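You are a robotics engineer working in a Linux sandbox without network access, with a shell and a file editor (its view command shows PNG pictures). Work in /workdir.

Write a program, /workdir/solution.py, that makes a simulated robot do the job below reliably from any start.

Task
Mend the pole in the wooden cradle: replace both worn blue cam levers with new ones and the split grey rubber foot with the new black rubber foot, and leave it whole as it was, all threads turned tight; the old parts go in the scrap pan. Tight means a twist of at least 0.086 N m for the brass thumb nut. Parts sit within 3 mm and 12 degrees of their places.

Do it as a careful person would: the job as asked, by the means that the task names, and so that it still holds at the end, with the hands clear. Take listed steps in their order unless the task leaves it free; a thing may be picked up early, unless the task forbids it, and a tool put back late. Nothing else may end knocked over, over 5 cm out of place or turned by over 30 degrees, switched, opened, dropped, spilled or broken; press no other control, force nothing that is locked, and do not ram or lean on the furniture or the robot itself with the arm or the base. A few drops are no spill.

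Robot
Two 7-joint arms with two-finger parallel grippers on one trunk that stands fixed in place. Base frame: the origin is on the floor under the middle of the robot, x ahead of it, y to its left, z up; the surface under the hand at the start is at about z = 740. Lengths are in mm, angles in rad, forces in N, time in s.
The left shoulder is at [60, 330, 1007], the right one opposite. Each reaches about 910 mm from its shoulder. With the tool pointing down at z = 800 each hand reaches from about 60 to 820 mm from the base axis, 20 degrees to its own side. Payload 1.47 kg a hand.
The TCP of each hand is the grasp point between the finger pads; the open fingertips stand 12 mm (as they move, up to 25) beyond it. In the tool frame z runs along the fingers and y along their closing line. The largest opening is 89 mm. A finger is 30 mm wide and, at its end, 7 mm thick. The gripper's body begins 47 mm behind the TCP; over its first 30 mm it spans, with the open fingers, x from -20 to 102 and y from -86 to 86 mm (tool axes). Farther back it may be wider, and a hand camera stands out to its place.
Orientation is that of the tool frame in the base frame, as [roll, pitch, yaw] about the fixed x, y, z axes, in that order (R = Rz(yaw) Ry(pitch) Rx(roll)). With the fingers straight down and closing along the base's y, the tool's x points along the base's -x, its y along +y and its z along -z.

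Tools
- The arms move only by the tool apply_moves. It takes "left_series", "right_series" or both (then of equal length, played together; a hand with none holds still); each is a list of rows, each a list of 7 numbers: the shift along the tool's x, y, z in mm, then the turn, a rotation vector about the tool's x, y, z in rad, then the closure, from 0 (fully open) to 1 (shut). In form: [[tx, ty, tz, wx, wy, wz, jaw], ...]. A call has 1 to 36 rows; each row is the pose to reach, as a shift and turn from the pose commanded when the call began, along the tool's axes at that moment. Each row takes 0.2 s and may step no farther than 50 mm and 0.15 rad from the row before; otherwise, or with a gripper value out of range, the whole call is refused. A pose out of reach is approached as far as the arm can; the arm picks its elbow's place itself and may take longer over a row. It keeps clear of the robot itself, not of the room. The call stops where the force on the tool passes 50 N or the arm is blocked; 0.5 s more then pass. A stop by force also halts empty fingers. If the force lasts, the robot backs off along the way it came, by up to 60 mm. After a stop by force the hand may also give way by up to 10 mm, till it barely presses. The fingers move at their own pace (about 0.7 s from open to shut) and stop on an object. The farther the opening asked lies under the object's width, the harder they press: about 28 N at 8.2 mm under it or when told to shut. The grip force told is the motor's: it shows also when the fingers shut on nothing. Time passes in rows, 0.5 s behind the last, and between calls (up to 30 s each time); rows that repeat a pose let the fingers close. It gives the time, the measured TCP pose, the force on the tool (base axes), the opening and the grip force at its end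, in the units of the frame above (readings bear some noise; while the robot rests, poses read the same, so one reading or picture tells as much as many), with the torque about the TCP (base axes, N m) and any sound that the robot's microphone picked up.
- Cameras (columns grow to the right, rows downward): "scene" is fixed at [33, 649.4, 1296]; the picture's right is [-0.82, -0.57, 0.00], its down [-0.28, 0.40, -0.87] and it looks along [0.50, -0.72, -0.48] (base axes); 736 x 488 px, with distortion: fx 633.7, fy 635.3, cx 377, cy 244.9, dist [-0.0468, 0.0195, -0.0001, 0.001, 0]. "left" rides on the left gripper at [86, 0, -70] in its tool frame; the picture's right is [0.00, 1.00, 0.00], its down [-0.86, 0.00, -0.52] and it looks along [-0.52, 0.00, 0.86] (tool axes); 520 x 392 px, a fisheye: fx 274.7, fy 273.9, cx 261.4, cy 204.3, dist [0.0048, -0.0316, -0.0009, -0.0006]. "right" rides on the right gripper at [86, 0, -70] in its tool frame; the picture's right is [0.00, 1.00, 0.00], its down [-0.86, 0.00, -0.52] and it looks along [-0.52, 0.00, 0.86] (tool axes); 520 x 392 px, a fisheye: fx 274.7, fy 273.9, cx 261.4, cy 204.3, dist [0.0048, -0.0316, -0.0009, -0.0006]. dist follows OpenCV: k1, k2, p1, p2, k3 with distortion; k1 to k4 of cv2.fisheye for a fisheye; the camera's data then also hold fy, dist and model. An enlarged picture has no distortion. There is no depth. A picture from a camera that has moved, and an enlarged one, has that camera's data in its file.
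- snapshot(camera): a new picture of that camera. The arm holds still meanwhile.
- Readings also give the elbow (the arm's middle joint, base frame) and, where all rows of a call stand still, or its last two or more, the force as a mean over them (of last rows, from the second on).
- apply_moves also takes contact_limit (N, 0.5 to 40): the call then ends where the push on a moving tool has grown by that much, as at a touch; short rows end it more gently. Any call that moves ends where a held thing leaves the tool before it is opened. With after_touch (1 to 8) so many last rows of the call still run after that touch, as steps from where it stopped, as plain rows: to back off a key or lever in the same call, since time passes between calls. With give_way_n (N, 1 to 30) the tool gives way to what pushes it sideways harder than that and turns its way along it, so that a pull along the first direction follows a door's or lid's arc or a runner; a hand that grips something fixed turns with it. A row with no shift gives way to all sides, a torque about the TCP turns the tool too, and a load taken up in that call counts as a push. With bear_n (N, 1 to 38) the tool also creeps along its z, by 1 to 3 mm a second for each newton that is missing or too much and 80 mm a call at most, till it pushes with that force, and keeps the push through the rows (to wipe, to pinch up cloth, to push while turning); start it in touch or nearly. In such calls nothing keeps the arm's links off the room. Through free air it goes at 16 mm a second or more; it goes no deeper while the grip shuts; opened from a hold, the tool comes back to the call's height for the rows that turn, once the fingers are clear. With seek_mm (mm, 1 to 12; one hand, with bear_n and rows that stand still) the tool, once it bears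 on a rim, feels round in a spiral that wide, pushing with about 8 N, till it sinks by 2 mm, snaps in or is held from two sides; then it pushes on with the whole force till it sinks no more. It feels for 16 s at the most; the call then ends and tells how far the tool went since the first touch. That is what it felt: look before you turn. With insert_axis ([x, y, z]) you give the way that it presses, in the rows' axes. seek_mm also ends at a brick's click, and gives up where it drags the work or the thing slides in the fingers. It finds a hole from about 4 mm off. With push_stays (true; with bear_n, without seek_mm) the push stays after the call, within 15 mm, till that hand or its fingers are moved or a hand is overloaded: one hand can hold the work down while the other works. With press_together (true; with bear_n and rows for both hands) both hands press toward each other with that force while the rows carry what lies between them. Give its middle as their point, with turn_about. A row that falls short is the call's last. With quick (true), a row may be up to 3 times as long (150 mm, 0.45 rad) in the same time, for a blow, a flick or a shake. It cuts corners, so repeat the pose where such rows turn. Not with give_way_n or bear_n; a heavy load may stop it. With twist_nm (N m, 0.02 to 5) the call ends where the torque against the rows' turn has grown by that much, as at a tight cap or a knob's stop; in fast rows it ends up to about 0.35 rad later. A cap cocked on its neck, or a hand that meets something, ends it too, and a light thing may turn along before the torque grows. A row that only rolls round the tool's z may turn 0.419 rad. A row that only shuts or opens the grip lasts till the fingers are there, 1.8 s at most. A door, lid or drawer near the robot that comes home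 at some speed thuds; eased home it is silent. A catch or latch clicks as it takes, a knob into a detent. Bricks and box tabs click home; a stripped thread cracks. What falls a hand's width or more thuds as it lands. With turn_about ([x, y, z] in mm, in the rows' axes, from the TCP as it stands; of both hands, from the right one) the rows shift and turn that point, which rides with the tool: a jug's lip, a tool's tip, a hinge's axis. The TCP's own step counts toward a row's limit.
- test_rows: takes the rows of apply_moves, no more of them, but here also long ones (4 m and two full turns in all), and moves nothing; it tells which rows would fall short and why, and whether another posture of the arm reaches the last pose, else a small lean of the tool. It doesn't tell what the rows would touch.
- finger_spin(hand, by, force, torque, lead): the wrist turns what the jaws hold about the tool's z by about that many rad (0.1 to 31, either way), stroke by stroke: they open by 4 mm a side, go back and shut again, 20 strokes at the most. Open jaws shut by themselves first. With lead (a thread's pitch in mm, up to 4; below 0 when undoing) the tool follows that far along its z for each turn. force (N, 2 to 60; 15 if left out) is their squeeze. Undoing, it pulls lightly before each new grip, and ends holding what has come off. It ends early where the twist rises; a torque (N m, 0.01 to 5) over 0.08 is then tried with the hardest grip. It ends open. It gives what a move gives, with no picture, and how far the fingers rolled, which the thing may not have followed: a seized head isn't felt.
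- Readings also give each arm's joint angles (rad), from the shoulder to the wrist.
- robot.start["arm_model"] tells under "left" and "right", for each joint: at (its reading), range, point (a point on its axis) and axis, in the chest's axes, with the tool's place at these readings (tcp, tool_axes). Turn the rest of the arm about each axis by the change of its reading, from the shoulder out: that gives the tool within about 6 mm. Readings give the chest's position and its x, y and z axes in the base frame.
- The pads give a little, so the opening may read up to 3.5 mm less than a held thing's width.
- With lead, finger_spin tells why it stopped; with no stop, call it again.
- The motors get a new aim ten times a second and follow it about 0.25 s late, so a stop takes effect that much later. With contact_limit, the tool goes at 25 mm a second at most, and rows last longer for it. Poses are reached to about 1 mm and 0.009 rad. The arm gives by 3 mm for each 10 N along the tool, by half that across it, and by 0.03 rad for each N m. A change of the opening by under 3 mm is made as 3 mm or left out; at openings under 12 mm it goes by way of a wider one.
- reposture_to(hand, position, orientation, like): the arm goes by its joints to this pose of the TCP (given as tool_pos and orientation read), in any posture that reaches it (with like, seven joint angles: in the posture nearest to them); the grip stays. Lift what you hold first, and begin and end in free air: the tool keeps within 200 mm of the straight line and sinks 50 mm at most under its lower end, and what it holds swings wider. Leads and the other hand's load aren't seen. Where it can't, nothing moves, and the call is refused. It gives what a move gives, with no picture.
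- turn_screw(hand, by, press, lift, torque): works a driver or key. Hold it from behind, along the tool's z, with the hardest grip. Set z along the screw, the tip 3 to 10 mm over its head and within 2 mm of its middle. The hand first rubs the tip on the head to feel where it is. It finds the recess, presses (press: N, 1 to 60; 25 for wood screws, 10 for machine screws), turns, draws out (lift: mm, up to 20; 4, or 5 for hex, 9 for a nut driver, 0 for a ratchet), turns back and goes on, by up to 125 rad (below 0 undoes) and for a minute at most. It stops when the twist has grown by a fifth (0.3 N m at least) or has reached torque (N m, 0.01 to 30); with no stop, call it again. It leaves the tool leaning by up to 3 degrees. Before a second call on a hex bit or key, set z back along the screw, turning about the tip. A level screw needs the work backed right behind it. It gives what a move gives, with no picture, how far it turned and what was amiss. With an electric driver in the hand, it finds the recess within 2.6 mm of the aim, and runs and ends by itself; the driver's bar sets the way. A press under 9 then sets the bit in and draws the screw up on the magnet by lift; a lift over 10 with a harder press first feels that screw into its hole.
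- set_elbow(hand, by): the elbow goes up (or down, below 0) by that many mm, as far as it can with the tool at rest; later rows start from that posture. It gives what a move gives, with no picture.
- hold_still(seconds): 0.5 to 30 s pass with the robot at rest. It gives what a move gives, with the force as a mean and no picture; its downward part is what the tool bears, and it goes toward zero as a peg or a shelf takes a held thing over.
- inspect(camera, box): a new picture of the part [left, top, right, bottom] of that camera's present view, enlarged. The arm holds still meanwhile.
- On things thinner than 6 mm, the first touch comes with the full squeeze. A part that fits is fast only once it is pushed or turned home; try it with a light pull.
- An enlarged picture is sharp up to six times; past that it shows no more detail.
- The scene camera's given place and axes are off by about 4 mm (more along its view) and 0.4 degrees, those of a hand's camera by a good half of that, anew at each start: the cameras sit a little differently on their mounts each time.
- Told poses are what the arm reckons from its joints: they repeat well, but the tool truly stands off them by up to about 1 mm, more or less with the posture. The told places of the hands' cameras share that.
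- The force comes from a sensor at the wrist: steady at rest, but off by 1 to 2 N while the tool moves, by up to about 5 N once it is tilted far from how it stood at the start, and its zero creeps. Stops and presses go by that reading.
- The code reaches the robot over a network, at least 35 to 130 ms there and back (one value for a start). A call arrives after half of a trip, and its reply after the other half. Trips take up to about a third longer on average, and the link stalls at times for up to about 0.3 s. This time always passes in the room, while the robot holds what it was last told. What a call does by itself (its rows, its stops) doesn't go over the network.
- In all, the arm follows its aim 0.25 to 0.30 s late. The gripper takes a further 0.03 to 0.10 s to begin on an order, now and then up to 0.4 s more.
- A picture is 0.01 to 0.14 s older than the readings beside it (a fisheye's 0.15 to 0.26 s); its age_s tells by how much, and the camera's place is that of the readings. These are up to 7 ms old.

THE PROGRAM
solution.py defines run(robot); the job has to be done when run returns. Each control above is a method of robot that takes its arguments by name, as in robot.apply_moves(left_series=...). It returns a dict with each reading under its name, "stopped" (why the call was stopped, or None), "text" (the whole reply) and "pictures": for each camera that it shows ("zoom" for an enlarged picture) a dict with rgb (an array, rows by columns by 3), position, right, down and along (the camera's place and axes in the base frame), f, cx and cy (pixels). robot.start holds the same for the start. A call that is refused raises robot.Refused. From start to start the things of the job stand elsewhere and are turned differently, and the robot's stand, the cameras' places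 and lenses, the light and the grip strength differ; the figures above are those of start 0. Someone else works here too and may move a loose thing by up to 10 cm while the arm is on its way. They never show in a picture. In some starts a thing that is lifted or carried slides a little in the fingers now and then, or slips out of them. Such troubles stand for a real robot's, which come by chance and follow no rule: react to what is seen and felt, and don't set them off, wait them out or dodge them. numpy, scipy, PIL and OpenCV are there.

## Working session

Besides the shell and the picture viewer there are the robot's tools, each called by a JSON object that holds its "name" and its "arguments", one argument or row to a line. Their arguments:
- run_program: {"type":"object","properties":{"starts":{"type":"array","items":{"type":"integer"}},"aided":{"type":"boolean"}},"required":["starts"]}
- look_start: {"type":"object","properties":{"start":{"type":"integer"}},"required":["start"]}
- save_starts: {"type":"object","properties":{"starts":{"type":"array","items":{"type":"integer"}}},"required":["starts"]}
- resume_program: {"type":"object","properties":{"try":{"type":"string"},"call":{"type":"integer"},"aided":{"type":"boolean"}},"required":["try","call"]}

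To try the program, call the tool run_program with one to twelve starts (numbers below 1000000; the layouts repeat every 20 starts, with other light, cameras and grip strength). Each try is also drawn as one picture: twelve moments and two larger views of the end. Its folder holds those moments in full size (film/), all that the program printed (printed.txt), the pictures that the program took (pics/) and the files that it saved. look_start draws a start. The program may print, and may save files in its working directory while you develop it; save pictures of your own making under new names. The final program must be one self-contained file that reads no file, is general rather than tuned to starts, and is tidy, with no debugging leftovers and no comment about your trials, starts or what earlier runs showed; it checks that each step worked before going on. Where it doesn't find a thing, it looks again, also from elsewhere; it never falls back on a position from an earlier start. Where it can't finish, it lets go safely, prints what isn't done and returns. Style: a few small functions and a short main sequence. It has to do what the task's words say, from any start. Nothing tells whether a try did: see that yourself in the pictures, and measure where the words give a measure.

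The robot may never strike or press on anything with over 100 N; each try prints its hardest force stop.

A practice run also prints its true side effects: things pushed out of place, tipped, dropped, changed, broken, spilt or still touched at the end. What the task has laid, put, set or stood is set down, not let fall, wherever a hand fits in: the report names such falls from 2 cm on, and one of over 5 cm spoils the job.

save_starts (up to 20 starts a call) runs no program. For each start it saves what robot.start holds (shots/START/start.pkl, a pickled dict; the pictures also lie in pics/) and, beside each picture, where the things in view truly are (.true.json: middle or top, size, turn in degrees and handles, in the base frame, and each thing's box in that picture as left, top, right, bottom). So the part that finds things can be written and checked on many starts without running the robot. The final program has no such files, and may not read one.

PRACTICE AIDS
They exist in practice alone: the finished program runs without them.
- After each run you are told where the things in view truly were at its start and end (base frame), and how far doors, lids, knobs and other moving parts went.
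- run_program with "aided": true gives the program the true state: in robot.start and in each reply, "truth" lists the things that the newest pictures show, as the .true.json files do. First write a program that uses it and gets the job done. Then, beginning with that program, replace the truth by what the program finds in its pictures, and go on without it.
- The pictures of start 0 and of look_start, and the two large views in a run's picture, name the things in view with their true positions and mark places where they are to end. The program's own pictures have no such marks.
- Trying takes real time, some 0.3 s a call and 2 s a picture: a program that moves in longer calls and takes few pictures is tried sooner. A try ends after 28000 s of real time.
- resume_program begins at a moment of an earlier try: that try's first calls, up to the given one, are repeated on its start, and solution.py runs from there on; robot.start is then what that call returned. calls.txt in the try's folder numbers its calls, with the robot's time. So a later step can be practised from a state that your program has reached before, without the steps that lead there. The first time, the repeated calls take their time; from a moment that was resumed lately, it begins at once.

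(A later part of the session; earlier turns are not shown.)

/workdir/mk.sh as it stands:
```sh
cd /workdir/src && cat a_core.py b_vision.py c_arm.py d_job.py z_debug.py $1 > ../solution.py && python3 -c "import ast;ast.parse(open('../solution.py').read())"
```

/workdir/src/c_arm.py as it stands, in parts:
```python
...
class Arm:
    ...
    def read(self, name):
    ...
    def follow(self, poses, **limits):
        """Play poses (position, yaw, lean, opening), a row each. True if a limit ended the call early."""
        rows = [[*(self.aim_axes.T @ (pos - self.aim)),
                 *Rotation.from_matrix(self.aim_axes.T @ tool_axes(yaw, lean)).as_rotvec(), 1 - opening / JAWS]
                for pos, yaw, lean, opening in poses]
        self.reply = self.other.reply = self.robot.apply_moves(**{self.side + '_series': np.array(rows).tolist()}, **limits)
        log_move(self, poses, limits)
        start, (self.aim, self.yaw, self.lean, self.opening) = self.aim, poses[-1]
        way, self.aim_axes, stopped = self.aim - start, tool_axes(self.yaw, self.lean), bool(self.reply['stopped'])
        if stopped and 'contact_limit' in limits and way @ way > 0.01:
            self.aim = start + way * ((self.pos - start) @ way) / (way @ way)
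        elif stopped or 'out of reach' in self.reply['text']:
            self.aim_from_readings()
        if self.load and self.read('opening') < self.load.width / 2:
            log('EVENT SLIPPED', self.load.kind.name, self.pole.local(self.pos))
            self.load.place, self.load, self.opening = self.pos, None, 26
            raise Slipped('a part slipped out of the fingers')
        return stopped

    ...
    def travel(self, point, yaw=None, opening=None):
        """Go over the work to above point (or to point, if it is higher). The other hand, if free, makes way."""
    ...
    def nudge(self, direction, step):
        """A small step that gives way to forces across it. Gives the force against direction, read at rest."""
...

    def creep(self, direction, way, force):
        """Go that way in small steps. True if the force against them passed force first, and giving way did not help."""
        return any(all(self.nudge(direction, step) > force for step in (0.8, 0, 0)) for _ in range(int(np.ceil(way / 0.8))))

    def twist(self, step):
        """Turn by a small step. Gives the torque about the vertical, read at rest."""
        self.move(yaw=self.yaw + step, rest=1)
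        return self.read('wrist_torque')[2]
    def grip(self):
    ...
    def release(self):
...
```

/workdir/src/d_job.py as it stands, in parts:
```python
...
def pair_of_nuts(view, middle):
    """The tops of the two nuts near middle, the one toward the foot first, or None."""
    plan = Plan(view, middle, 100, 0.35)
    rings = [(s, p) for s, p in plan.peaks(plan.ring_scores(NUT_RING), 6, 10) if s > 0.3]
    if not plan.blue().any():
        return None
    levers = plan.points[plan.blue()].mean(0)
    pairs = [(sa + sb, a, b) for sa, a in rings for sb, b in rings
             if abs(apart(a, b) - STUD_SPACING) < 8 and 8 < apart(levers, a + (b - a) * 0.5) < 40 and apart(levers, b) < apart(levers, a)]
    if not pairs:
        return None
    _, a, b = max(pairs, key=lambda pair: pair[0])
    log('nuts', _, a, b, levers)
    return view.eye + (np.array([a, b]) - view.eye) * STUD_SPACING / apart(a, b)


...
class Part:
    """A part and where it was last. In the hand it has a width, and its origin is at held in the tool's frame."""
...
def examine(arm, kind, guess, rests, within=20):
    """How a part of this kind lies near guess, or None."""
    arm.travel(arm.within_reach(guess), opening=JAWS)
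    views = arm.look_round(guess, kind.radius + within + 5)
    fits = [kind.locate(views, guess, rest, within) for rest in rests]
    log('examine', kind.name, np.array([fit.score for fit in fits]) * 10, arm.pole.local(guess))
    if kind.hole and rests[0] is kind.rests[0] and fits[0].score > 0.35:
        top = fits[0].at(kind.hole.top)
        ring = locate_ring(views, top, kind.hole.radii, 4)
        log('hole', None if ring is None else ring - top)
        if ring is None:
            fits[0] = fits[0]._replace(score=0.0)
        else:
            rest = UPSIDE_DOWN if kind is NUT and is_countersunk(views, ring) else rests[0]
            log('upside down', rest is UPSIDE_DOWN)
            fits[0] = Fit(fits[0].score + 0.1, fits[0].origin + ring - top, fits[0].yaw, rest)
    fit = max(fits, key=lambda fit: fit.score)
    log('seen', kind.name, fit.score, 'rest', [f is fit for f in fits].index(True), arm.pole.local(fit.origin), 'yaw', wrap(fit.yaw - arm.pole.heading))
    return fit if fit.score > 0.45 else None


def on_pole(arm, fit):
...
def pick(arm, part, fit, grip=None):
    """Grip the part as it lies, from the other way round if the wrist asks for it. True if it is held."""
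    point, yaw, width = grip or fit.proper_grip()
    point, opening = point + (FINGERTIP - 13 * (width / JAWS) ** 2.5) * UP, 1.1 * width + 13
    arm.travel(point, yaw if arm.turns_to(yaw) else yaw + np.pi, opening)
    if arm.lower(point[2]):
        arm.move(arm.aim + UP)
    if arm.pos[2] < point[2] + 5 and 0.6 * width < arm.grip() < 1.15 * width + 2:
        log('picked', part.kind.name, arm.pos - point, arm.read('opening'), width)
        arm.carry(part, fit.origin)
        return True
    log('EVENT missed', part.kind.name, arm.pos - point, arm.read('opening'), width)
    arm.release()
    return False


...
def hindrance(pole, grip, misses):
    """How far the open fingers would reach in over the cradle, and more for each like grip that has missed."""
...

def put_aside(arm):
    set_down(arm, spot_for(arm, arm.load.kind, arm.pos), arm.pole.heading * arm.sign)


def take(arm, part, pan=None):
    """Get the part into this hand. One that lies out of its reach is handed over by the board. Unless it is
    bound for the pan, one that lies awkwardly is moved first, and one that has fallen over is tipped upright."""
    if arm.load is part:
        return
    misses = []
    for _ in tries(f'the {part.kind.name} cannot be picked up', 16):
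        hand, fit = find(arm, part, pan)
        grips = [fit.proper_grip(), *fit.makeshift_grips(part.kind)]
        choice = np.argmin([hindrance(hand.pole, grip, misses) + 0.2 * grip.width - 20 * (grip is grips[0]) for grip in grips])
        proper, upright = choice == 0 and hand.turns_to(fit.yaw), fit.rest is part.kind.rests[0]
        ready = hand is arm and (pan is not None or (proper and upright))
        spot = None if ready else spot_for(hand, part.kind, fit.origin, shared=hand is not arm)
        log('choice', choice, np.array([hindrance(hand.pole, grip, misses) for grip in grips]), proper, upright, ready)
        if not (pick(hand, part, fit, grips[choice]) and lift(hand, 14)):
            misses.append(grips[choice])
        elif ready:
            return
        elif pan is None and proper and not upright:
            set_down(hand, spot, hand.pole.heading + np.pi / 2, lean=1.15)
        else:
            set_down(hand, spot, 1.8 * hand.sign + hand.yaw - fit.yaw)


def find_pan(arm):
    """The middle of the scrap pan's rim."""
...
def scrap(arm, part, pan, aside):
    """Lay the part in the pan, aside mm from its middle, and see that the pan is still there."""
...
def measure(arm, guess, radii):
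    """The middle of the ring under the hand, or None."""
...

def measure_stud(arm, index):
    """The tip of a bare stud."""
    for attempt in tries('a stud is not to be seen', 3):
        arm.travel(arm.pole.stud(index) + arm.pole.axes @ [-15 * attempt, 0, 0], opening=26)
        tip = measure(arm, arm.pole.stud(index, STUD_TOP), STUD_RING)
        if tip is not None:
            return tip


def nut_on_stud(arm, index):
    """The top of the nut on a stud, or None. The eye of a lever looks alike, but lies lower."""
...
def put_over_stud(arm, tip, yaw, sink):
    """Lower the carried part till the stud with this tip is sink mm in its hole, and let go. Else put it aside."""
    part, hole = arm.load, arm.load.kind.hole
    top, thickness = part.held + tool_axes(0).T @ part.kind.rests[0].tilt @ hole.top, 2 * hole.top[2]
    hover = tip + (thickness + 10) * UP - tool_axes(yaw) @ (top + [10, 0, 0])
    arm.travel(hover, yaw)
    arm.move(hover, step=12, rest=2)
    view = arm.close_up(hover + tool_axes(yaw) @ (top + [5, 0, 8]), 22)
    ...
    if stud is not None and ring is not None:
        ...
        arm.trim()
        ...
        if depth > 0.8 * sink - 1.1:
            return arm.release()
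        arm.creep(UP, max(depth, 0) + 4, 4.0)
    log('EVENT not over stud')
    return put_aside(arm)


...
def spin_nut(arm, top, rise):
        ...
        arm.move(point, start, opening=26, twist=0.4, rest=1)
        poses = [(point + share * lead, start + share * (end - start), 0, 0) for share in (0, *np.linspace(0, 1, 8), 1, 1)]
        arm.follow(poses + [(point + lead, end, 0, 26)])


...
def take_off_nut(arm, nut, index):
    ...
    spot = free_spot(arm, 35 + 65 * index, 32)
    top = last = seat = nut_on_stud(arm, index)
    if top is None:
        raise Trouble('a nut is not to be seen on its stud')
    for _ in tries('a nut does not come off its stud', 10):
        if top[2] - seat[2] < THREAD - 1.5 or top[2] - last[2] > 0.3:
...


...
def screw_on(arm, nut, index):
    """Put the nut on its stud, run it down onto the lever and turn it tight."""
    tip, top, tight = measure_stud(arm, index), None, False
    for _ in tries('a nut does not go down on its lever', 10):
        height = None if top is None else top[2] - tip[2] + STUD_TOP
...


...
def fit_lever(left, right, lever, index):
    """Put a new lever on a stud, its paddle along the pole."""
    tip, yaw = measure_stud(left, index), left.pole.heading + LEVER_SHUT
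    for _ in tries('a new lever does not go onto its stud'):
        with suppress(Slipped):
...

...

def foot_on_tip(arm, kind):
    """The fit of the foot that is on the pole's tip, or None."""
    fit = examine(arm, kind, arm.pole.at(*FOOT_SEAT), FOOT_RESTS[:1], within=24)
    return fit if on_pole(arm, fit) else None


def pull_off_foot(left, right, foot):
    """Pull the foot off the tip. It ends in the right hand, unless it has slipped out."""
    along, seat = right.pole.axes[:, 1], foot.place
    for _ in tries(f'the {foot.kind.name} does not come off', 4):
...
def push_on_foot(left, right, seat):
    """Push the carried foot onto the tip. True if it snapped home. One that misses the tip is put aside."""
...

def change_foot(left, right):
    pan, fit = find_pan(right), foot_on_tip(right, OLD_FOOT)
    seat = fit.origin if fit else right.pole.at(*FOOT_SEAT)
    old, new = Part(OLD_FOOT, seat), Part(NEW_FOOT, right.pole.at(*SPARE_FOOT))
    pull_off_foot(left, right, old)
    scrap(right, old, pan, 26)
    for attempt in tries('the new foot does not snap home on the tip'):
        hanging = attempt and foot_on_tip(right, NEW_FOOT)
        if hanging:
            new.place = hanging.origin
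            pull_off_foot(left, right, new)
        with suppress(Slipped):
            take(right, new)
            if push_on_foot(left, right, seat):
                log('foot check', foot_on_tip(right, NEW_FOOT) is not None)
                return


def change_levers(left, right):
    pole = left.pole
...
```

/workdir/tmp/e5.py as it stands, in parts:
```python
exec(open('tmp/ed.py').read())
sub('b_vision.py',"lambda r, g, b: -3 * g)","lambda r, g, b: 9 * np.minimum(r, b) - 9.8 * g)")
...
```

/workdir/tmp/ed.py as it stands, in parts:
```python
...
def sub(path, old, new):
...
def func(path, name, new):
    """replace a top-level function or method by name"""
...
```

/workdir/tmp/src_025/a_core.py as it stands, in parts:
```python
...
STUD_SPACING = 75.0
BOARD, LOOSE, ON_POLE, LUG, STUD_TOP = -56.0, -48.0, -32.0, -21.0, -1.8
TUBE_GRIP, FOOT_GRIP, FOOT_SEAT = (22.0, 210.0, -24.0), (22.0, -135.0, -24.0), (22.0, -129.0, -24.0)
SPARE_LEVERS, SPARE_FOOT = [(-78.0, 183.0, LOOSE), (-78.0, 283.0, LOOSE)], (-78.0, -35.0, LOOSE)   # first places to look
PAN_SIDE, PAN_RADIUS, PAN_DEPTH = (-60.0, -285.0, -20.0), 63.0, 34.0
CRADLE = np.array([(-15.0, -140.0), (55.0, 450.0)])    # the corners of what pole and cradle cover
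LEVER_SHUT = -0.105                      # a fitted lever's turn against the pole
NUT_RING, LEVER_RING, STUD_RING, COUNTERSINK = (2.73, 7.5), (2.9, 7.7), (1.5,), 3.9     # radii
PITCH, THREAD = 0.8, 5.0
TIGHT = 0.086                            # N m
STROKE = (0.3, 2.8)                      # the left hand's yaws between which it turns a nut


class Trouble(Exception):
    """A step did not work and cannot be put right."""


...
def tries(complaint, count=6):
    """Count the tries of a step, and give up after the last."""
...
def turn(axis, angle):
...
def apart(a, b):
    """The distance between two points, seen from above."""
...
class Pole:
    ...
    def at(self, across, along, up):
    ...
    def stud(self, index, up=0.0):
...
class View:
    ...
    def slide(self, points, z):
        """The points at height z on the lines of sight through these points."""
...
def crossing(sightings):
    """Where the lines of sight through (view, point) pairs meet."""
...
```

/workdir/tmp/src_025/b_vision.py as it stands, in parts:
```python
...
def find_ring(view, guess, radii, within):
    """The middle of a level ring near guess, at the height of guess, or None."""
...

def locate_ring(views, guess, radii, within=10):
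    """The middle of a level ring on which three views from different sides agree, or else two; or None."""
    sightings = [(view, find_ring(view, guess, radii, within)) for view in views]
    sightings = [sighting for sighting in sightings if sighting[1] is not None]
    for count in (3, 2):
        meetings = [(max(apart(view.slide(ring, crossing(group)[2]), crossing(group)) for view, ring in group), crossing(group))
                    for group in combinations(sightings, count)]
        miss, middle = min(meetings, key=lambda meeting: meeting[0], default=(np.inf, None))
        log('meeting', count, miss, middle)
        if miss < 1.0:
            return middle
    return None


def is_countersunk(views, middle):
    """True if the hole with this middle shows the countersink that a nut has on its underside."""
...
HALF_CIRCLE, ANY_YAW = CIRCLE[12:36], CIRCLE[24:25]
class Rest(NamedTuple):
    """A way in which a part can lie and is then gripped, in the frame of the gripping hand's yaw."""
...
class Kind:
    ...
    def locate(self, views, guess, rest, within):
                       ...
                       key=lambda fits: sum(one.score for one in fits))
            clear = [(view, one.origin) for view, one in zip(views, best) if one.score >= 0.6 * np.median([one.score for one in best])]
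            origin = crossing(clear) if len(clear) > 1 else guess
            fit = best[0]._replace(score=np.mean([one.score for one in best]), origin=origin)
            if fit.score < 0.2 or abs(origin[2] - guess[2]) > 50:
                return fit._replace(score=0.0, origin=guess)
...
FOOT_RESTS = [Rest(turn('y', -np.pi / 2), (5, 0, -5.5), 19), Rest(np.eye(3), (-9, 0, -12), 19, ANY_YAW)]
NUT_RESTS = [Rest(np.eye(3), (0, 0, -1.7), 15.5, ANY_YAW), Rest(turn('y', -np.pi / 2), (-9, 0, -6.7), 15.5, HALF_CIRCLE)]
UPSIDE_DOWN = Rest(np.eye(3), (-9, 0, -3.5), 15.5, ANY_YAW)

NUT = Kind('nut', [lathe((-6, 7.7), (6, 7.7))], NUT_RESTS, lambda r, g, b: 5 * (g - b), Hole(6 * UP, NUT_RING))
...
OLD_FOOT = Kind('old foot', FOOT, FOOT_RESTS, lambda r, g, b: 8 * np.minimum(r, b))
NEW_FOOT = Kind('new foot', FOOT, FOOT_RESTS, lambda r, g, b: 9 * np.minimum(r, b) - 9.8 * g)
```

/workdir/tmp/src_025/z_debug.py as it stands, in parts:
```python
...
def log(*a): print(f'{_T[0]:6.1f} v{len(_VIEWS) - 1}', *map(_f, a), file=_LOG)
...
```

```bash
cd /workdir && for d in runs/027_start*; do echo == $d; grep -v '~' $d/log.txt | grep -E "TRIAL|tighten True|EVENT|FAILED" | cut -d' ' -f3- | sed 's/^ *v[0-9]* //' | cut -c1-170 | head -8; done
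```

```text
== runs/027_start46
55.5 v3 TRIAL undo first peak 1.70 [1.2 1.2 0.8 0.7 0.6 0.5 0.3 0.4 0.7 0.9 1.5 1.6 1.7 1.3 1.1 0.8] [(-90.0, 805.0)] [(-80.0, 805.0)]
87.0 v3 tighten True 2.09 [28.0] [0.7 0.7 0.8 1.1 1.3 1.3 1.6 1.6 1.7 1.7 2.1 1.8 2.1 1.4]
tighten True 0.57 [28.1] [1.7 1.8 1.8 2.0 2.3 1.8 1.7 1.5 1.4 1.2 0.9 1.0 0.8 0.5]
TRIAL undo 0 peak 1.36 [0.8 0.6 0.6 0.3 0.4 0.3 0.6 0.9 1.1 1.4 1.4 0.9 1.2 0.7 1.0 0.8] [(-94.0, 805.0)] [(-81.0, 805.0)]
tighten True 1.97 [27.7] [0.6 0.5 0.3 0.4 0.5 1.0 0.8 0.9 1.0 1.2 1.4 1.5 1.5 1.7]
tighten True 0.57 [27.8] [1.4 1.8 1.6 1.7 1.7 1.5 1.5 1.3 1.4 1.2 0.9 0.7 0.6 0.2]
TRIAL undo 1 peak 1.56 [0.8 0.7 0.5 0.4 0.3 0.2 0.5 0.8 1.5 1.2 1.6 0.9 0.9 0.9 0.7 0.6] [(-94.0, 805.0)] [(-81.0, 805.0)]
tighten True 1.95 [27.7] [0.7 0.6 0.5 0.3 0.5 0.8 0.8 0.8 1.2 1.2 1.6 1.7 1.5 1.7]
== runs/027_start53
49.9 v3 TRIAL undo first peak 1.54 [1.1 0.8 0.9 0.7 0.5 0.3 0.3 0.4 0.9 1.2 1.5 1.3 1.4 1.2 1.0 0.8] [(-90.0, 805.0)] [(-80.0, 805.0)]
78.8 v3 tighten True 1.98 [28.0] [0.4 0.7 0.6 0.5 0.7 0.8 1.1 1.1 1.6 1.2 1.2 1.7 1.8 1.7]
tighten True 0.58 [28.5] [1.3 1.6 2.0 2.2 1.4 1.6 1.4 1.1 1.0 1.0 0.8 0.8 0.7 0.4]
TRIAL undo 0 peak 1.52 [0.8 0.5 0.5 0.0 0.2 0.4 0.7 0.8 0.9 1.4 1.5 1.3 0.9 0.9 0.6 0.3] [(-95.0, 805.0)] [(-81.0, 805.0)]
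tighten True 1.97 [27.8] [0.4 0.4 0.3 0.3 0.6 0.7 0.9 1.0 1.2 1.3 1.7 2.1 1.4 1.8]
tighten True 0.57 [27.5] [1.3 1.8 1.8 1.7 1.7 1.9 1.5 1.2 1.1 1.1 0.9 0.7 0.4 0.2]
TRIAL undo 1 peak 1.58 [0.9 0.7 0.6 0.3 0.2 0.1 0.5 0.9 1.1 1.6 1.0 0.9 1.0 1.1 1.0 0.7] [(-94.0, 805.0)] [(-81.0, 805.0)]
tighten True 1.98 [27.6] [0.4 0.1 0.3 0.6 0.8 0.7 1.0 1.4 1.2 1.4 1.7 1.5 2.2 1.8]
== runs/027_start61
53.5 v3 TRIAL undo first peak 1.44 [1.1 0.9 0.9 0.6 0.3 0.5 0.3 0.2 0.6 1.0 1.4 1.2 1.3 1.1 1.0 0.4] [(-90.0, 805.0)] [(-80.0, 805.0)]
85.4 v3 tighten True 1.97 [28.0] [0.2 0.1 0.4 0.5 0.8 0.7 0.7 0.9 1.3 1.4 1.3 1.4 1.8 1.2]
tighten True 0.57 [28.0] [1.4 1.5 2.0 1.9 1.6 1.4 1.4 1.3 1.2 1.4 1.1 0.8 0.6 0.5]
TRIAL undo 0 peak 1.50 [0.7 0.7 0.5 0.4 0.5 0.4 0.9 1.0 1.4 1.5 1.5 1.2 1.2 1.2 1.1 0.4] [(-95.0, 805.0)] [(-81.0, 805.0)]
tighten True 1.96 [27.7] [0.7 0.7 0.4 0.3 0.4 0.5 0.8 1.2 1.0 1.0 1.7 1.5 1.5 1.9]
tighten True 0.56 [28.2] [1.4 1.8 1.7 1.9 1.6 1.4 1.3 1.3 1.2 1.0 0.9 0.8 0.6 0.3]
TRIAL undo 1 peak 2.20 [0.7 0.6 0.5 0.4 0.5 0.2 0.4 0.7 1.2 1.5 2.2 1.1 0.8 1.0 0.9 0.7] [(-94.0, 805.0)] [(-81.0, 805.0)]
tighten True 1.94 [28.1] [0.6 0.3 0.2 0.1 0.4 0.7 0.8 0.8 1.2 1.0 1.3 1.4 1.2 1.4]
== runs/027_start62
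54.0 v3 TRIAL undo first peak 1.50 [1.5 1.1 0.8 0.8 0.5 0.6 0.3 0.3 0.4 1.0 1.1 1.5 1.2 1.0 0.9 0.8] [(-90.0, 805.0)] [(-80.0, 805.0)]
86.2 v3 tighten True 2.15 [27.8] [0.6 1.0 0.7 0.9 1.3 1.3 1.3 2.0 1.6 1.8 1.5 1.5 1.4 1.6]
tighten True 0.58 [28.1] [1.1 1.7 2.2 1.8 1.6 1.4 1.4 1.2 1.2 1.0 1.0 0.9 0.7 0.5]
TRIAL undo 0 peak 1.70 [0.4 0.5 0.6 0.2 0.3 0.5 0.8 1.2 1.7 1.5 1.3 1.2 1.2 1.4 0.9 0.9] [(-95.0, 805.0)] [(-81.0, 805.0)]
tighten True 1.96 [28.3] [0.5 0.5 0.3 0.3 0.5 0.6 0.9 1.0 1.4 1.2 1.2 1.5 1.7 1.2]
tighten True 0.57 [27.8] [1.5 1.5 1.8 1.9 1.7 1.4 1.3 1.5 1.2 1.3 0.9 0.7 0.5 0.5]
TRIAL undo 1 peak 1.70 [0.9 0.7 0.6 0.5 0.4 0.5 0.8 1.1 1.0 1.2 1.4 1.2 1.7 0.9 0.6 0.7] [(-94.0, 805.0)] [(-81.0, 805.0)]
tighten True 1.98 [28.1] [0.3 0.3 0.5 0.3 0.5 0.7 1.0 1.1 1.2 1.2 1.6 1.6 1.6 1.8]
== runs/027_start79
54.2 v3 TRIAL undo first peak 1.38 [1.1 1.1 0.9 0.8 0.7 0.5 0.1 0.3 0.6 1.1 1.3 1.3 1.4 1.4 0.5 0.7] [(-90.0, 805.0)] [(-80.0, 805.0)]
83.8 v3 tighten True 2.01 [28.0] [0.4 0.5 0.7 0.6 0.8 0.8 1.0 1.6 1.3 1.4 1.6 1.5 1.7 1.8]
tighten True 0.58 [28.6] [1.3 1.6 1.8 1.5 1.5 1.7 1.6 1.4 1.2 1.1 1.1 0.9 0.7 0.5]
TRIAL undo 0 peak 1.74 [0.7 0.4 0.0 0.4 0.2 0.5 0.5 1.1 1.4 1.5 1.3 1.0 1.7 1.1 0.4 0.4] [(-95.0, 805.0)] [(-81.0, 805.0)]
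tighten True 1.96 [27.6] [0.2 0.3 0.3 0.4 0.7 0.8 0.8 1.1 1.4 1.3 1.4 1.5 1.9 1.7]
tighten True 0.57 [27.9] [1.4 1.6 1.7 1.7 1.6 1.5 1.4 1.0 1.2 1.0 0.8 0.7 0.4 0.4]
TRIAL undo 1 peak 1.52 [0.4 0.6 0.4 0.4 0.4 0.2 0.6 1.1 0.9 1.4 1.4 1.5 1.1 1.2 0.6 0.3] [(-94.0, 805.0)] [(-81.0, 805.0)]
tighten True 1.96 [28.3] [0.7 0.6 0.3 0.6 0.7 0.8 1.0 1.0 1.0 1.3 1.5 1.6 1.7 1.9]
== runs/027_start85
51.5 v3 TRIAL undo first peak 1.68 [1.1 1.0 1.0 0.7 0.6 0.5 0.4 0.2 0.6 1.1 1.5 1.7 1.5 1.2 0.8 0.8] [(-90.0, 805.0)] [(-80.0, 805.0)]
81.4 v3 tighten True 1.98 [28.0] [0.3 0.6 0.4 0.7 0.6 0.9 1.2 0.8 1.5 1.2 1.4 1.6 1.8 1.9]
tighten True 0.58 [27.6] [1.1 1.6 1.8 1.5 1.5 1.3 1.2 1.3 1.1 0.7 0.9 0.7 0.6 0.3]
TRIAL undo 0 peak 1.90 [0.6 0.5 0.6 0.3 0.4 0.5 0.9 1.1 1.7 1.9 1.7 1.2 0.9 0.8 1.3 0.5] [(-95.0, 805.0)] [(-81.0, 805.0)]
tighten True 1.94 [27.5] [0.7 0.7 0.7 0.6 0.3 0.5 0.6 0.9 0.8 1.2 1.3 1.4 1.8 1.5]
tighten True 0.57 [28.1] [1.1 1.6 1.7 1.4 1.6 1.2 1.2 1.1 1.3 0.9 0.9 0.7 0.4 0.1]
TRIAL undo 1 peak 1.84 [0.8 0.4 0.5 0.3 0.3 0.2 0.7 0.9 1.2 1.8 1.2 1.3 1.4 1.0 0.7 0.3] [(-94.0, 805.0)] [(-81.0, 805.0)]
tighten True 1.96 [28.4] [0.7 0.4 0.3 0.4 0.5 0.9 1.0 0.7 1.0 1.1 1.2 1.2 1.5 1.6]
== runs/027_start88
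52.4 v3 TRIAL undo first peak 1.38 [0.9 1.1 1.1 0.7 0.7 0.5 0.3 0.4 0.7 0.8 1.4 1.4 0.9 1.4 1.3 0.7] [(-90.0, 805.0)] [(-80.0, 805.0)]
82.9 v3 tighten True 2.00 [28.0] [0.3 0.4 0.4 0.5 0.7 0.6 0.8 1.0 1.1 1.4 1.3 1.6 1.8 1.8]
tighten True 0.57 [28.0] [1.5 1.8 1.9 1.6 1.7 1.6 1.2 1.1 1.2 1.3 1.0 0.7 0.7 0.4]
TRIAL undo 0 peak 1.60 [0.8 0.6 0.4 0.4 0.4 0.5 0.9 1.1 1.3 1.6 1.6 1.1 1.3 1.3 0.7 0.5] [(-95.0, 805.0)] [(-82.0, 805.0)]
tighten True 1.95 [27.5] [0.8 0.5 0.5 0.3 0.3 0.6 0.8 0.9 0.9 1.2 1.4 1.3 1.6 1.7]
tighten True 0.57 [27.8] [1.4 1.6 1.8 1.7 1.6 1.5 1.4 1.3 1.2 1.0 0.9 0.6 0.5 0.4]
TRIAL undo 1 peak 1.80 [0.8 0.7 0.4 0.6 0.4 0.2 0.5 0.9 1.1 1.6 1.7 1.1 1.8 1.4 0.6 0.8] [(-94.0, 805.0)] [(-81.0, 805.0)]
tighten True 1.95 [27.8] [0.8 0.5 0.4 0.4 0.4 0.9 0.7 1.1 1.0 1.1 1.1 1.4 1.8 1.7]
== runs/027_start90
51.8 v3 TRIAL undo first peak 1.48 [1.2 1.2 0.8 1.0 0.6 0.5 0.4 0.4 0.7 1.1 1.5 1.4 1.5 1.0 1.1 0.9] [(-90.0, 805.0)] [(-80.0, 805.0)]
81.7 v3 tighten True 1.99 [27.9] [0.3 0.3 0.6 0.6 0.8 0.8 0.8 1.1 1.1 1.2 1.6 1.8 2.0 1.6]
tighten True 0.57 [27.7] [1.2 1.5 1.9 1.8 1.7 1.1 1.5 1.3 1.4 1.4 0.9 0.7 0.6 0.4]
TRIAL undo 0 peak 1.60 [0.8 0.7 0.6 0.3 0.3 0.3 0.7 1.1 1.4 1.6 1.5 1.1 1.4 0.9 0.6 0.9] [(-95.0, 805.0)] [(-81.0, 805.0)]
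tighten True 1.94 [28.1] [0.6 0.6 0.7 0.6 0.3 0.5 0.7 1.1 1.3 1.2 1.3 1.6 1.6 1.7]
tighten True 0.57 [27.9] [1.1 2.0 1.6 1.7 1.6 1.6 1.6 1.3 1.2 1.1 1.0 0.7 0.3 0.4]
TRIAL undo 1 peak 1.86 [0.6 0.6 0.6 0.4 0.5 0.5 0.7 1.0 1.1 1.9 1.4 1.2 0.9 0.9 0.9 0.9] [(-94.0, 805.0)] [(-81.0, 805.0)]
tighten True 1.95 [27.8] [0.6 0.7 0.7 0.4 0.2 0.4 0.8 0.8 1.4 1.3 1.2 1.5 1.3 1.9]
```

```bash
cd /workdir && cp -r src tmp/src_027 && grep -H "seen old foot" runs/01[5-9]*/log.txt runs/02*/log.txt | sed 's/runs.//; s/.log.txt//' | awk '{print $1,$2,$7,$10,$11,$12}' | tr '\n' ';' | cut -c1-3500; python3 - <<'EOF'
exec(open('tmp/ed.py').read())
sub('a_core.py','''SPARE_LEVERS, SPARE_FOOT = [(-78.0, 183.0, LOOSE), (-78.0, 283.0, LOOSE)], (-78.0, -35.0, LOOSE)   # first places to look
PAN_SIDE, PAN_RADIUS, PAN_DEPTH = (-60.0, -285.0, -20.0), 63.0, 34.0
CRADLE = np.array([(-15.0, -140.0), (55.0, 450.0)])    # the corners of what pole and cradle cover
''','''CRADLE = np.array([(-15.0, -140.0), (55.0, 450.0)])    # the corners of what pole and cradle cover
''')
sub('a_core.py','''TIGHT = 0.086                            # N m
STROKE = (0.3, 2.8)                      # the left hand's yaws between which it turns a nut
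''','''TIGHT = 0.086                            # N m
STROKE = (0.3, 2.8)                      # the left hand's yaws between which it turns a nut

# The loose things, and where about the pole the search for each begins.
SPARE_LEVERS, SPARE_FOOT = [(-78.0, 183.0, LOOSE), (-78.0, 283.0, LOOSE)], (-78.0, -35.0, LOOSE)
PAN_SIDE, PAN_RADIUS, PAN_DEPTH = (-60.0, -285.0, -20.0), 63.0, 34.0
''')
func('b_vision.py','locate_ring','''
def locate_ring(views, guess, radii, within=10):
    """The middle of a level ring on which three views from different sides agree, or else two; or None."""
    def miss(group):
        middle = crossing(group)
        return max(apart(view.slide(ring, middle[2]), middle) for view, ring in group)

    sightings = [(view, find_ring(view, guess, radii, within)) for view in views]
    sightings = [sighting for sighting in sightings if sighting[1] is not None]
    for count in (3, 2):
        group = min(combinations(sightings, count), key=miss, default=None)
        if group and miss(group) < 1.0:
            return crossing(group)
    return None
''')
sub('b_vision.py','''            clear = [(view, one.origin) for view, one in zip(views, best) if one.score >= 0.6 * np.median([one.score for one in best])]
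            origin = crossing(clear) if len(clear) > 1 else guess
            fit = best[0]._replace(score=np.mean([one.score for one in best]), origin=origin)
''','''            scores = [one.score for one in best]
            clear = [(view, one.origin) for view, one in zip(views, best) if one.score >= 0.6 * np.median(scores)]
            origin = crossing(clear) if len(clear) > 1 else guess
            fit = best[0]._replace(score=np.mean(scores), origin=origin)
''')
sub('b_vision.py','''NUT_RESTS = [Rest(np.eye(3), (0, 0, -1.7), 15.5, ANY_YAW), Rest(turn('y', -np.pi / 2), (-9, 0, -6.7), 15.5, HALF_CIRCLE)]
''','''NUT_RESTS = [Rest(np.eye(3), (0, 0, -1.7), 15.5, ANY_YAW),
             Rest(turn('y', -np.pi / 2), (-9, 0, -6.7), 15.5, HALF_CIRCLE)]
''')
sub('c_arm.py','''        self.reply = self.other.reply = self.robot.apply_moves(**{self.side + '_series': np.array(rows).tolist()}, **limits)
''','''        series = {self.side + '_series': np.array(rows).tolist()}
        self.reply = self.other.reply = self.robot.apply_moves(**series, **limits)
''')
func('c_arm.py','creep','''
    def creep(self, direction, way, force):
        """Go that way in small steps, and stop where more than force stands against them even after giving way."""
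        for _ in range(int(np.ceil(way / 0.8))):
            if all(self.nudge(direction, step) > force for step in (0.8, 0, 0)):
                return
''')
sub('d_job.py','''    pairs = [(sa + sb, a, b) for sa, a in rings for sb, b in rings
             if abs(apart(a, b) - STUD_SPACING) < 8 and 8 < apart(levers, a + (b - a) * 0.5) < 40 and apart(levers, b) < apart(levers, a)]
''','''    pairs = [(sa + sb, a, b) for sa, a in rings for sb, b in rings if abs(apart(a, b) - STUD_SPACING) < 8
             and 8 < apart(levers, (a + b) / 2) < 40 and apart(levers, b) < apart(levers, a)]
''')
sub('d_job.py','''        choice = np.argmin([hindrance(hand.pole, grip, misses) + 0.2 * grip.width - 20 * (grip is grips[0]) for grip in grips])
''','''        costs = [hindrance(hand.pole, grip, misses) + 0.2 * grip.width - 20 * (grip is grips[0]) for grip in grips]
        choice = np.argmin(costs)
''')
sub('d_job.py','''        poses = [(point + share * lead, start + share * (end - start), 0, 0) for share in (0, *np.linspace(0, 1, 8), 1, 1)]
''','''        shares = (0, *np.linspace(0, 1, 8), 1, 1)
        poses = [(point + share * lead, start + share * (end - start), 0, 0) for share in shares]
''')
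sub('d_job.py','''            return arm.release()
''','''            arm.release()
            return
''')
sub('d_job.py','''    return put_aside(arm)
''','''    put_aside(arm)
''')
func('d_job.py','measure_stud','''
def seek_ring(arm, guess, radii):
    """The middle of a stud's tip or of a nut that has to be near guess. Looks again from other places."""
    for attempt in tries('a stud or its nut is not to be seen', 3):
        arm.travel(guess + arm.pole.axes @ [-15 * attempt, 0, 0], opening=26)
        middle = measure(arm, guess, radii)
        if middle is not None:
            return middle
''')
sub('d_job.py','''    top = last = seat = nut_on_stud(arm, index)
    if top is None:
        raise Trouble('a nut is not to be seen on its stud')
''','''    top = last = seat = seek_ring(arm, arm.pole.stud(index), NUT_RING)
''')
sub('d_job.py','''    tip, top, tight = measure_stud(arm, index), None, False
''','''    tip, top, tight = seek_ring(arm, arm.pole.stud(index, STUD_TOP), STUD_RING), None, False
''')
sub('d_job.py','''    tip, yaw = measure_stud(left, index), left.pole.heading + LEVER_SHUT
''','''    tip, yaw = seek_ring(left, left.pole.stud(index, STUD_TOP), STUD_RING), left.pole.heading + LEVER_SHUT
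''')
func('d_job.py','foot_on_tip','''
def foot_on_tip(arm, kind):
    """The fit of the foot that is on the pole's tip, looked for from two places, or None."""
    for shift in (0, -12):
        fit = examine(arm, kind, arm.pole.at(*np.add(FOOT_SEAT, (0, shift, 0))), FOOT_RESTS[:1], within=24)
        if on_pole(arm, fit):
            return fit
    return None
''')
func('d_job.py','change_foot','''
def change_foot(left, right):
    pan, seat = find_pan(right), foot_on_tip(right, OLD_FOOT)
    if seat is None:
        raise Trouble('the old foot is not to be seen on the tip')
    old, new = Part(OLD_FOOT, seat.origin), Part(NEW_FOOT, right.pole.at(*SPARE_FOOT))
    pull_off_foot(left, right, old)
    scrap(right, old, pan, 26)
    for attempt in tries('the new foot does not snap home on the tip'):
        hanging = attempt and foot_on_tip(right, NEW_FOOT)
        if hanging:
            new.place = hanging.origin
            pull_off_foot(left, right, new)
        with suppress(Slipped):
            take(right, new)
            if push_on_foot(left, right, seat.origin):
                log('foot check', foot_on_tip(right, NEW_FOOT) is not None)
                return
''')
EOF
grep -n "creep(" src/*.py | grep -v t_; sh mk.sh; python3 tmp/lint.py
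```

```text
019_start61:1251.4 v115 rest -129.0 -23.6] yaw;019_start70:1264.3 v123 rest -130.5 -24.4] yaw;024_start46:1316.2 v128 rest -127.7 -24.7] yaw;024_start61:1362.1 v129 rest -128.0 -23.2] yaw;024_start61:1425.7 v132 rest -182.9 -45.3] yaw;024_start67:1307.2 v129 rest -130.9 -24.1] yaw;024_start67:1367.7 v132 rest -180.9 -46.2] yaw;024_start79:1359.9 v129 rest -127.3 -23.8] yaw;024_start88:1296.8 v124 rest -128.6 -23.3] yaw;024_start88:1359.5 v127 rest -206.3 -45.8] yaw;024_start88:1378.9 v130 rest -206.2 -45.7] yaw;024_start88:1400.7 v133 rest -206.2 -45.3] yaw;024_start88:1422.9 v136 rest -206.4 -45.5] yaw;024_start88:1442.4 v139 rest -206.3 -45.8] yaw;024_start88:1461.9 v142 rest -206.1 -45.0] yaw;024_start88:1483.8 v145 rest -205.9 -44.9] yaw;025_start53:1207.4 v121 rest -127.9 -23.6] yaw;025_start57:1531.9 v155 rest -128.2 -24.2] yaw;025_start57:1594.4 v158 rest -198.4 -48.0] yaw;025_start57:1607.8 v162 rest -184.9 -45.8] yaw;025_start62:1434.2 v138 rest -130.6 -23.4] yaw;025_start62:1498.7 v141 rest -261.8 -46.3] yaw;025_start79:1275.9 v131 rest -127.7 -23.9] yaw;025_start79:1335.4 v134 rest -186.7 -46.2] yaw;025_start85:1293.1 v124 rest -128.2 -24.1] yaw;025_start85:1360.3 v129 rest -252.7 -32.7] yaw;025_start85:1374.5 v133 rest -183.1 -60.4] yaw;025_start90:1334.2 v131 rest -127.8 -24.3] yaw;
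src/c_arm.py:138:    def creep(self, direction, way, force):
src/d_job.py:346:        arm.creep(-UP, sink + 7, 2.5)
src/d_job.py:352:        arm.creep(UP, max(depth, 0) + 4, 4.0)
src/d_job.py:416:    arm.creep(UP, 7, 4.0)
src/d_job.py:421:        arm.creep(-UP, 7, 0.0)
undefined set()
unused set()
```

```bash
cd /workdir && cat > mkfinal.sh <<'EOF'
cd /workdir/src && cat a_core.py b_vision.py c_arm.py d_job.py | grep -vE '^\s*log(_move|_image|_failure)?\(' > ../solution.py && python3 -c "import ast;ast.parse(open('../solution.py').read())"
EOF
sh mkfinal.sh && python3 tmp/lint.py && wc -l solution.py && awk 'length>120' solution.py; grep -nE "log|print|open\(|pickle|truth" solution.py; python3 -m pyflakes solution.py 2>&1 | head; sed -n '/^# -* the pole and the cameras/,/^# -* studs and nuts/p' solution.py | head -120
```

```text
undefined set()
unused set()
1144 solution.py
163:        self.level = np.log(cv2.GaussianBlur(rgb, (0, 0), 1.0) + 12)
1142:        print(f'Not done: {", ".join(name for name, _ in to_do)} ({trouble}).')
python3.13: No module named pyflakes
# ---------------------------------------------------------------- the pole and the cameras

def wide_views(left, right):
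    """Pictures of the whole bench: those of the start, then new ones from several places."""
    for arm in (left, right):
        yield View(arm.lens, arm.lens_pose[1], arm.mount)
    for y in (150, 400, -100):
        left.travel(np.array([420, y, TABLE + 330]), 0.3)
        yield left.snapshot()


def pair_of_nuts(view, middle):
    """The tops of the two nuts near middle, the one toward the foot first, or None."""
    plan = Plan(view, middle, 100, 0.35)
    rings = [(s, p) for s, p in plan.peaks(plan.ring_scores(NUT_RING), 6, 10) if s > 0.3]
    if not plan.blue().any():
        return None
    levers = plan.points[plan.blue()].mean(0)
    pairs = [(sa + sb, a, b) for sa, a in rings for sb, b in rings if abs(apart(a, b) - STUD_SPACING) < 8
             and 8 < apart(levers, (a + b) / 2) < 40 and apart(levers, b) < apart(levers, a)]
    if not pairs:
        return None
    _, a, b = max(pairs, key=lambda pair: pair[0])
    return view.eye + (np.array([a, b]) - view.eye) * STUD_SPACING / apart(a, b)


def find_nuts(left, right):
    """Find the blue levers from afar, and the nuts on them from close by."""
    for view in wide_views(left, right):
        plan = Plan(view, np.array([500, 80, TABLE + 60]), 400, 2)
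        area, middle = plan.peaks(cv2.blur(plan.blue().astype(np.float32), (65, 65)) * 130 ** 2)[0]
        if area < 150:
            continue
        middle = plan.points[plan.blue() & (np.linalg.norm(plan.points - middle, axis=2) < 100)].mean(0) + 10 * UP
        for yaw in (0.4, 1.6):
            left.face(middle, yaw, above=130)
            nuts = pair_of_nuts(left.close_up(middle, 95), middle)
            if nuts is not None:
                return nuts
    raise Trouble('the pole was not found')


def solve_mount(sightings, nuts, height_known):
    """The camera's mount and the nuts' tops that agree best with the sightings (view, nut, pixel)."""
    def tops(x):
        return np.column_stack([x[6:10].reshape(2, 2), [x[10]] * 2])

    def misses(x):
        seen = [(View(view.picture, view.tool, x[:6]).pixels(tops(x)[nut])[0] - pixel) * 1000 / view.picture['f']
                for view, nut, pixel in sightings]
        return np.r_[np.ravel(seen), x[:6] / [4, 3, 5, 0.005, 0.005, 0.005], (apart(*tops(x)) - STUD_SPACING) / 0.05,
                     (x[10] - nuts[0, 2]) / (0.05 if height_known else 10)]

    fit = least_squares(misses, np.r_[np.zeros(6), nuts[:, :2].ravel(), nuts[0, 2]], loss='soft_l1', x_scale='jac')
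    return fit.x[:6], tops(fit.x)


def calibrate(arm, nuts, height_known):
    """Look at the nuts from all round, to find both them and how the camera sits on the hand."""
    arm.safe, sightings = nuts[0, 2] + 55, []
    for yaw in (0.4, 1.6, 2.8, 4.0, 3.4, 2.2, 1.0):
        arm.travel(arm.within_reach(nuts.mean(0)), arm.sign * yaw, JAWS)
        view = arm.close_up(nuts.mean(0), 54)
        rings = [find_ring(view, nut, NUT_RING, 10) for nut in nuts]
        sightings += [(view, i, view.pixels(ring)[0]) for i, ring in enumerate(rings) if ring is not None]
        if len(sightings) >= 4:
            arm.mount, found = solve_mount(sightings, nuts, height_known)
            nuts = np.array([at_height(p, nuts[0, 2]) for p in found]) if height_known else found
        if len(sightings) >= 7:
            arm.pole = Pole(nuts)
            return sightings, nuts
    raise Trouble(f'the {arm.side} camera does not make out the nuts')


def free_spot(arm, along, room, shared=False):
    """A bare spot of the board, with room about it, near this place along the pole. Both arms reach a shared one."""
    wish = arm.pole.at(-70, along, BOARD)
    arm.face(wish, arm.pole.heading - np.pi / 2 + 0.3 * arm.sign, above=190)
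    plan = Plan(arm.snapshot(), wish, 240, 2)
    across = arm.pole.local(plan.points)[..., 0]
    bare = (np.abs(slopes(plan.level)).max(2) < 0.07) & plan.seen & (across > -130) & (across < 0)
    _, labels = cv2.connectedComponents(bare.astype(np.uint8), connectivity=4)
    bare &= labels == np.bincount(labels[bare], minlength=1).argmax()
    clearance = cv2.distanceTransform(bare.astype(np.uint8), cv2.DIST_L2, 5) * plan.grain
    for user in (arm, arm.other) if shared else (arm,):
        clearance *= user.reaches(plan.points, 30)
    if clearance.max() <= 0.6 * room:
        raise Trouble('there is no room on the board to put a part down')
    cost = np.where(clearance > 0.6 * room, plan.distance + 20 * np.maximum(room - clearance, 0), np.inf)
    return plan.points.reshape(-1, 3)[cost.argmin()]


def survey(left, right):
    """Find the pole and calibrate both cameras. One touch on the board settles all heights."""
    for arm in (left, right):
        arm.reposture(arm.home, arm.sign * np.pi / 2)
    sightings, nuts = calibrate(left, find_nuts(left, right), False)
    spot = free_spot(left, 40, 25)
    left.travel(spot, np.pi / 2, 0.0)
    if not left.lower(spot[2] + FINGERTIP - 14, near=28):
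        raise Trouble('the board is not where it was seen')
    nuts[:, 2] = left.pos[2] - FINGERTIP - BOARD
    left.mount, nuts = solve_mount(sightings, nuts, True)
    left.pole, left.safe = Pole(nuts), nuts[0, 2] + 55
    left.park()
    calibrate(right, nuts, True)


# ---------------------------------------------------------------- loose parts

class Part:
    """A part and where it was last. In the hand it has a width, and its origin is at held in the tool's frame."""

    def __init__(self, kind, place):
        self.kind, self.place, self.width, self.held = kind, place, None, None


def examine(arm, kind, guess, rests, within=20):
    """How a part of this kind lies near guess, or None."""
    arm.travel(arm.within_reach(guess), opening=JAWS)
```

```bash
cd /workdir && python3 - <<'EOF'
exec(open('tmp/ed.py').read())
sub('d_job.py','''            if push_on_foot(left, right, seat.origin):
                log('foot check', foot_on_tip(right, NEW_FOOT) is not None)
                return
''','''            if push_on_foot(left, right, seat.origin) and foot_on_tip(right, NEW_FOOT):
                return
''')
EOF
sh mkfinal.sh && python3 tmp/lint.py && rm -rf tmp/src_028 && cp -r src tmp/src_028 && cp solution.py tmp/solution_028.py
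```

```text
undefined set()
unused set()
```

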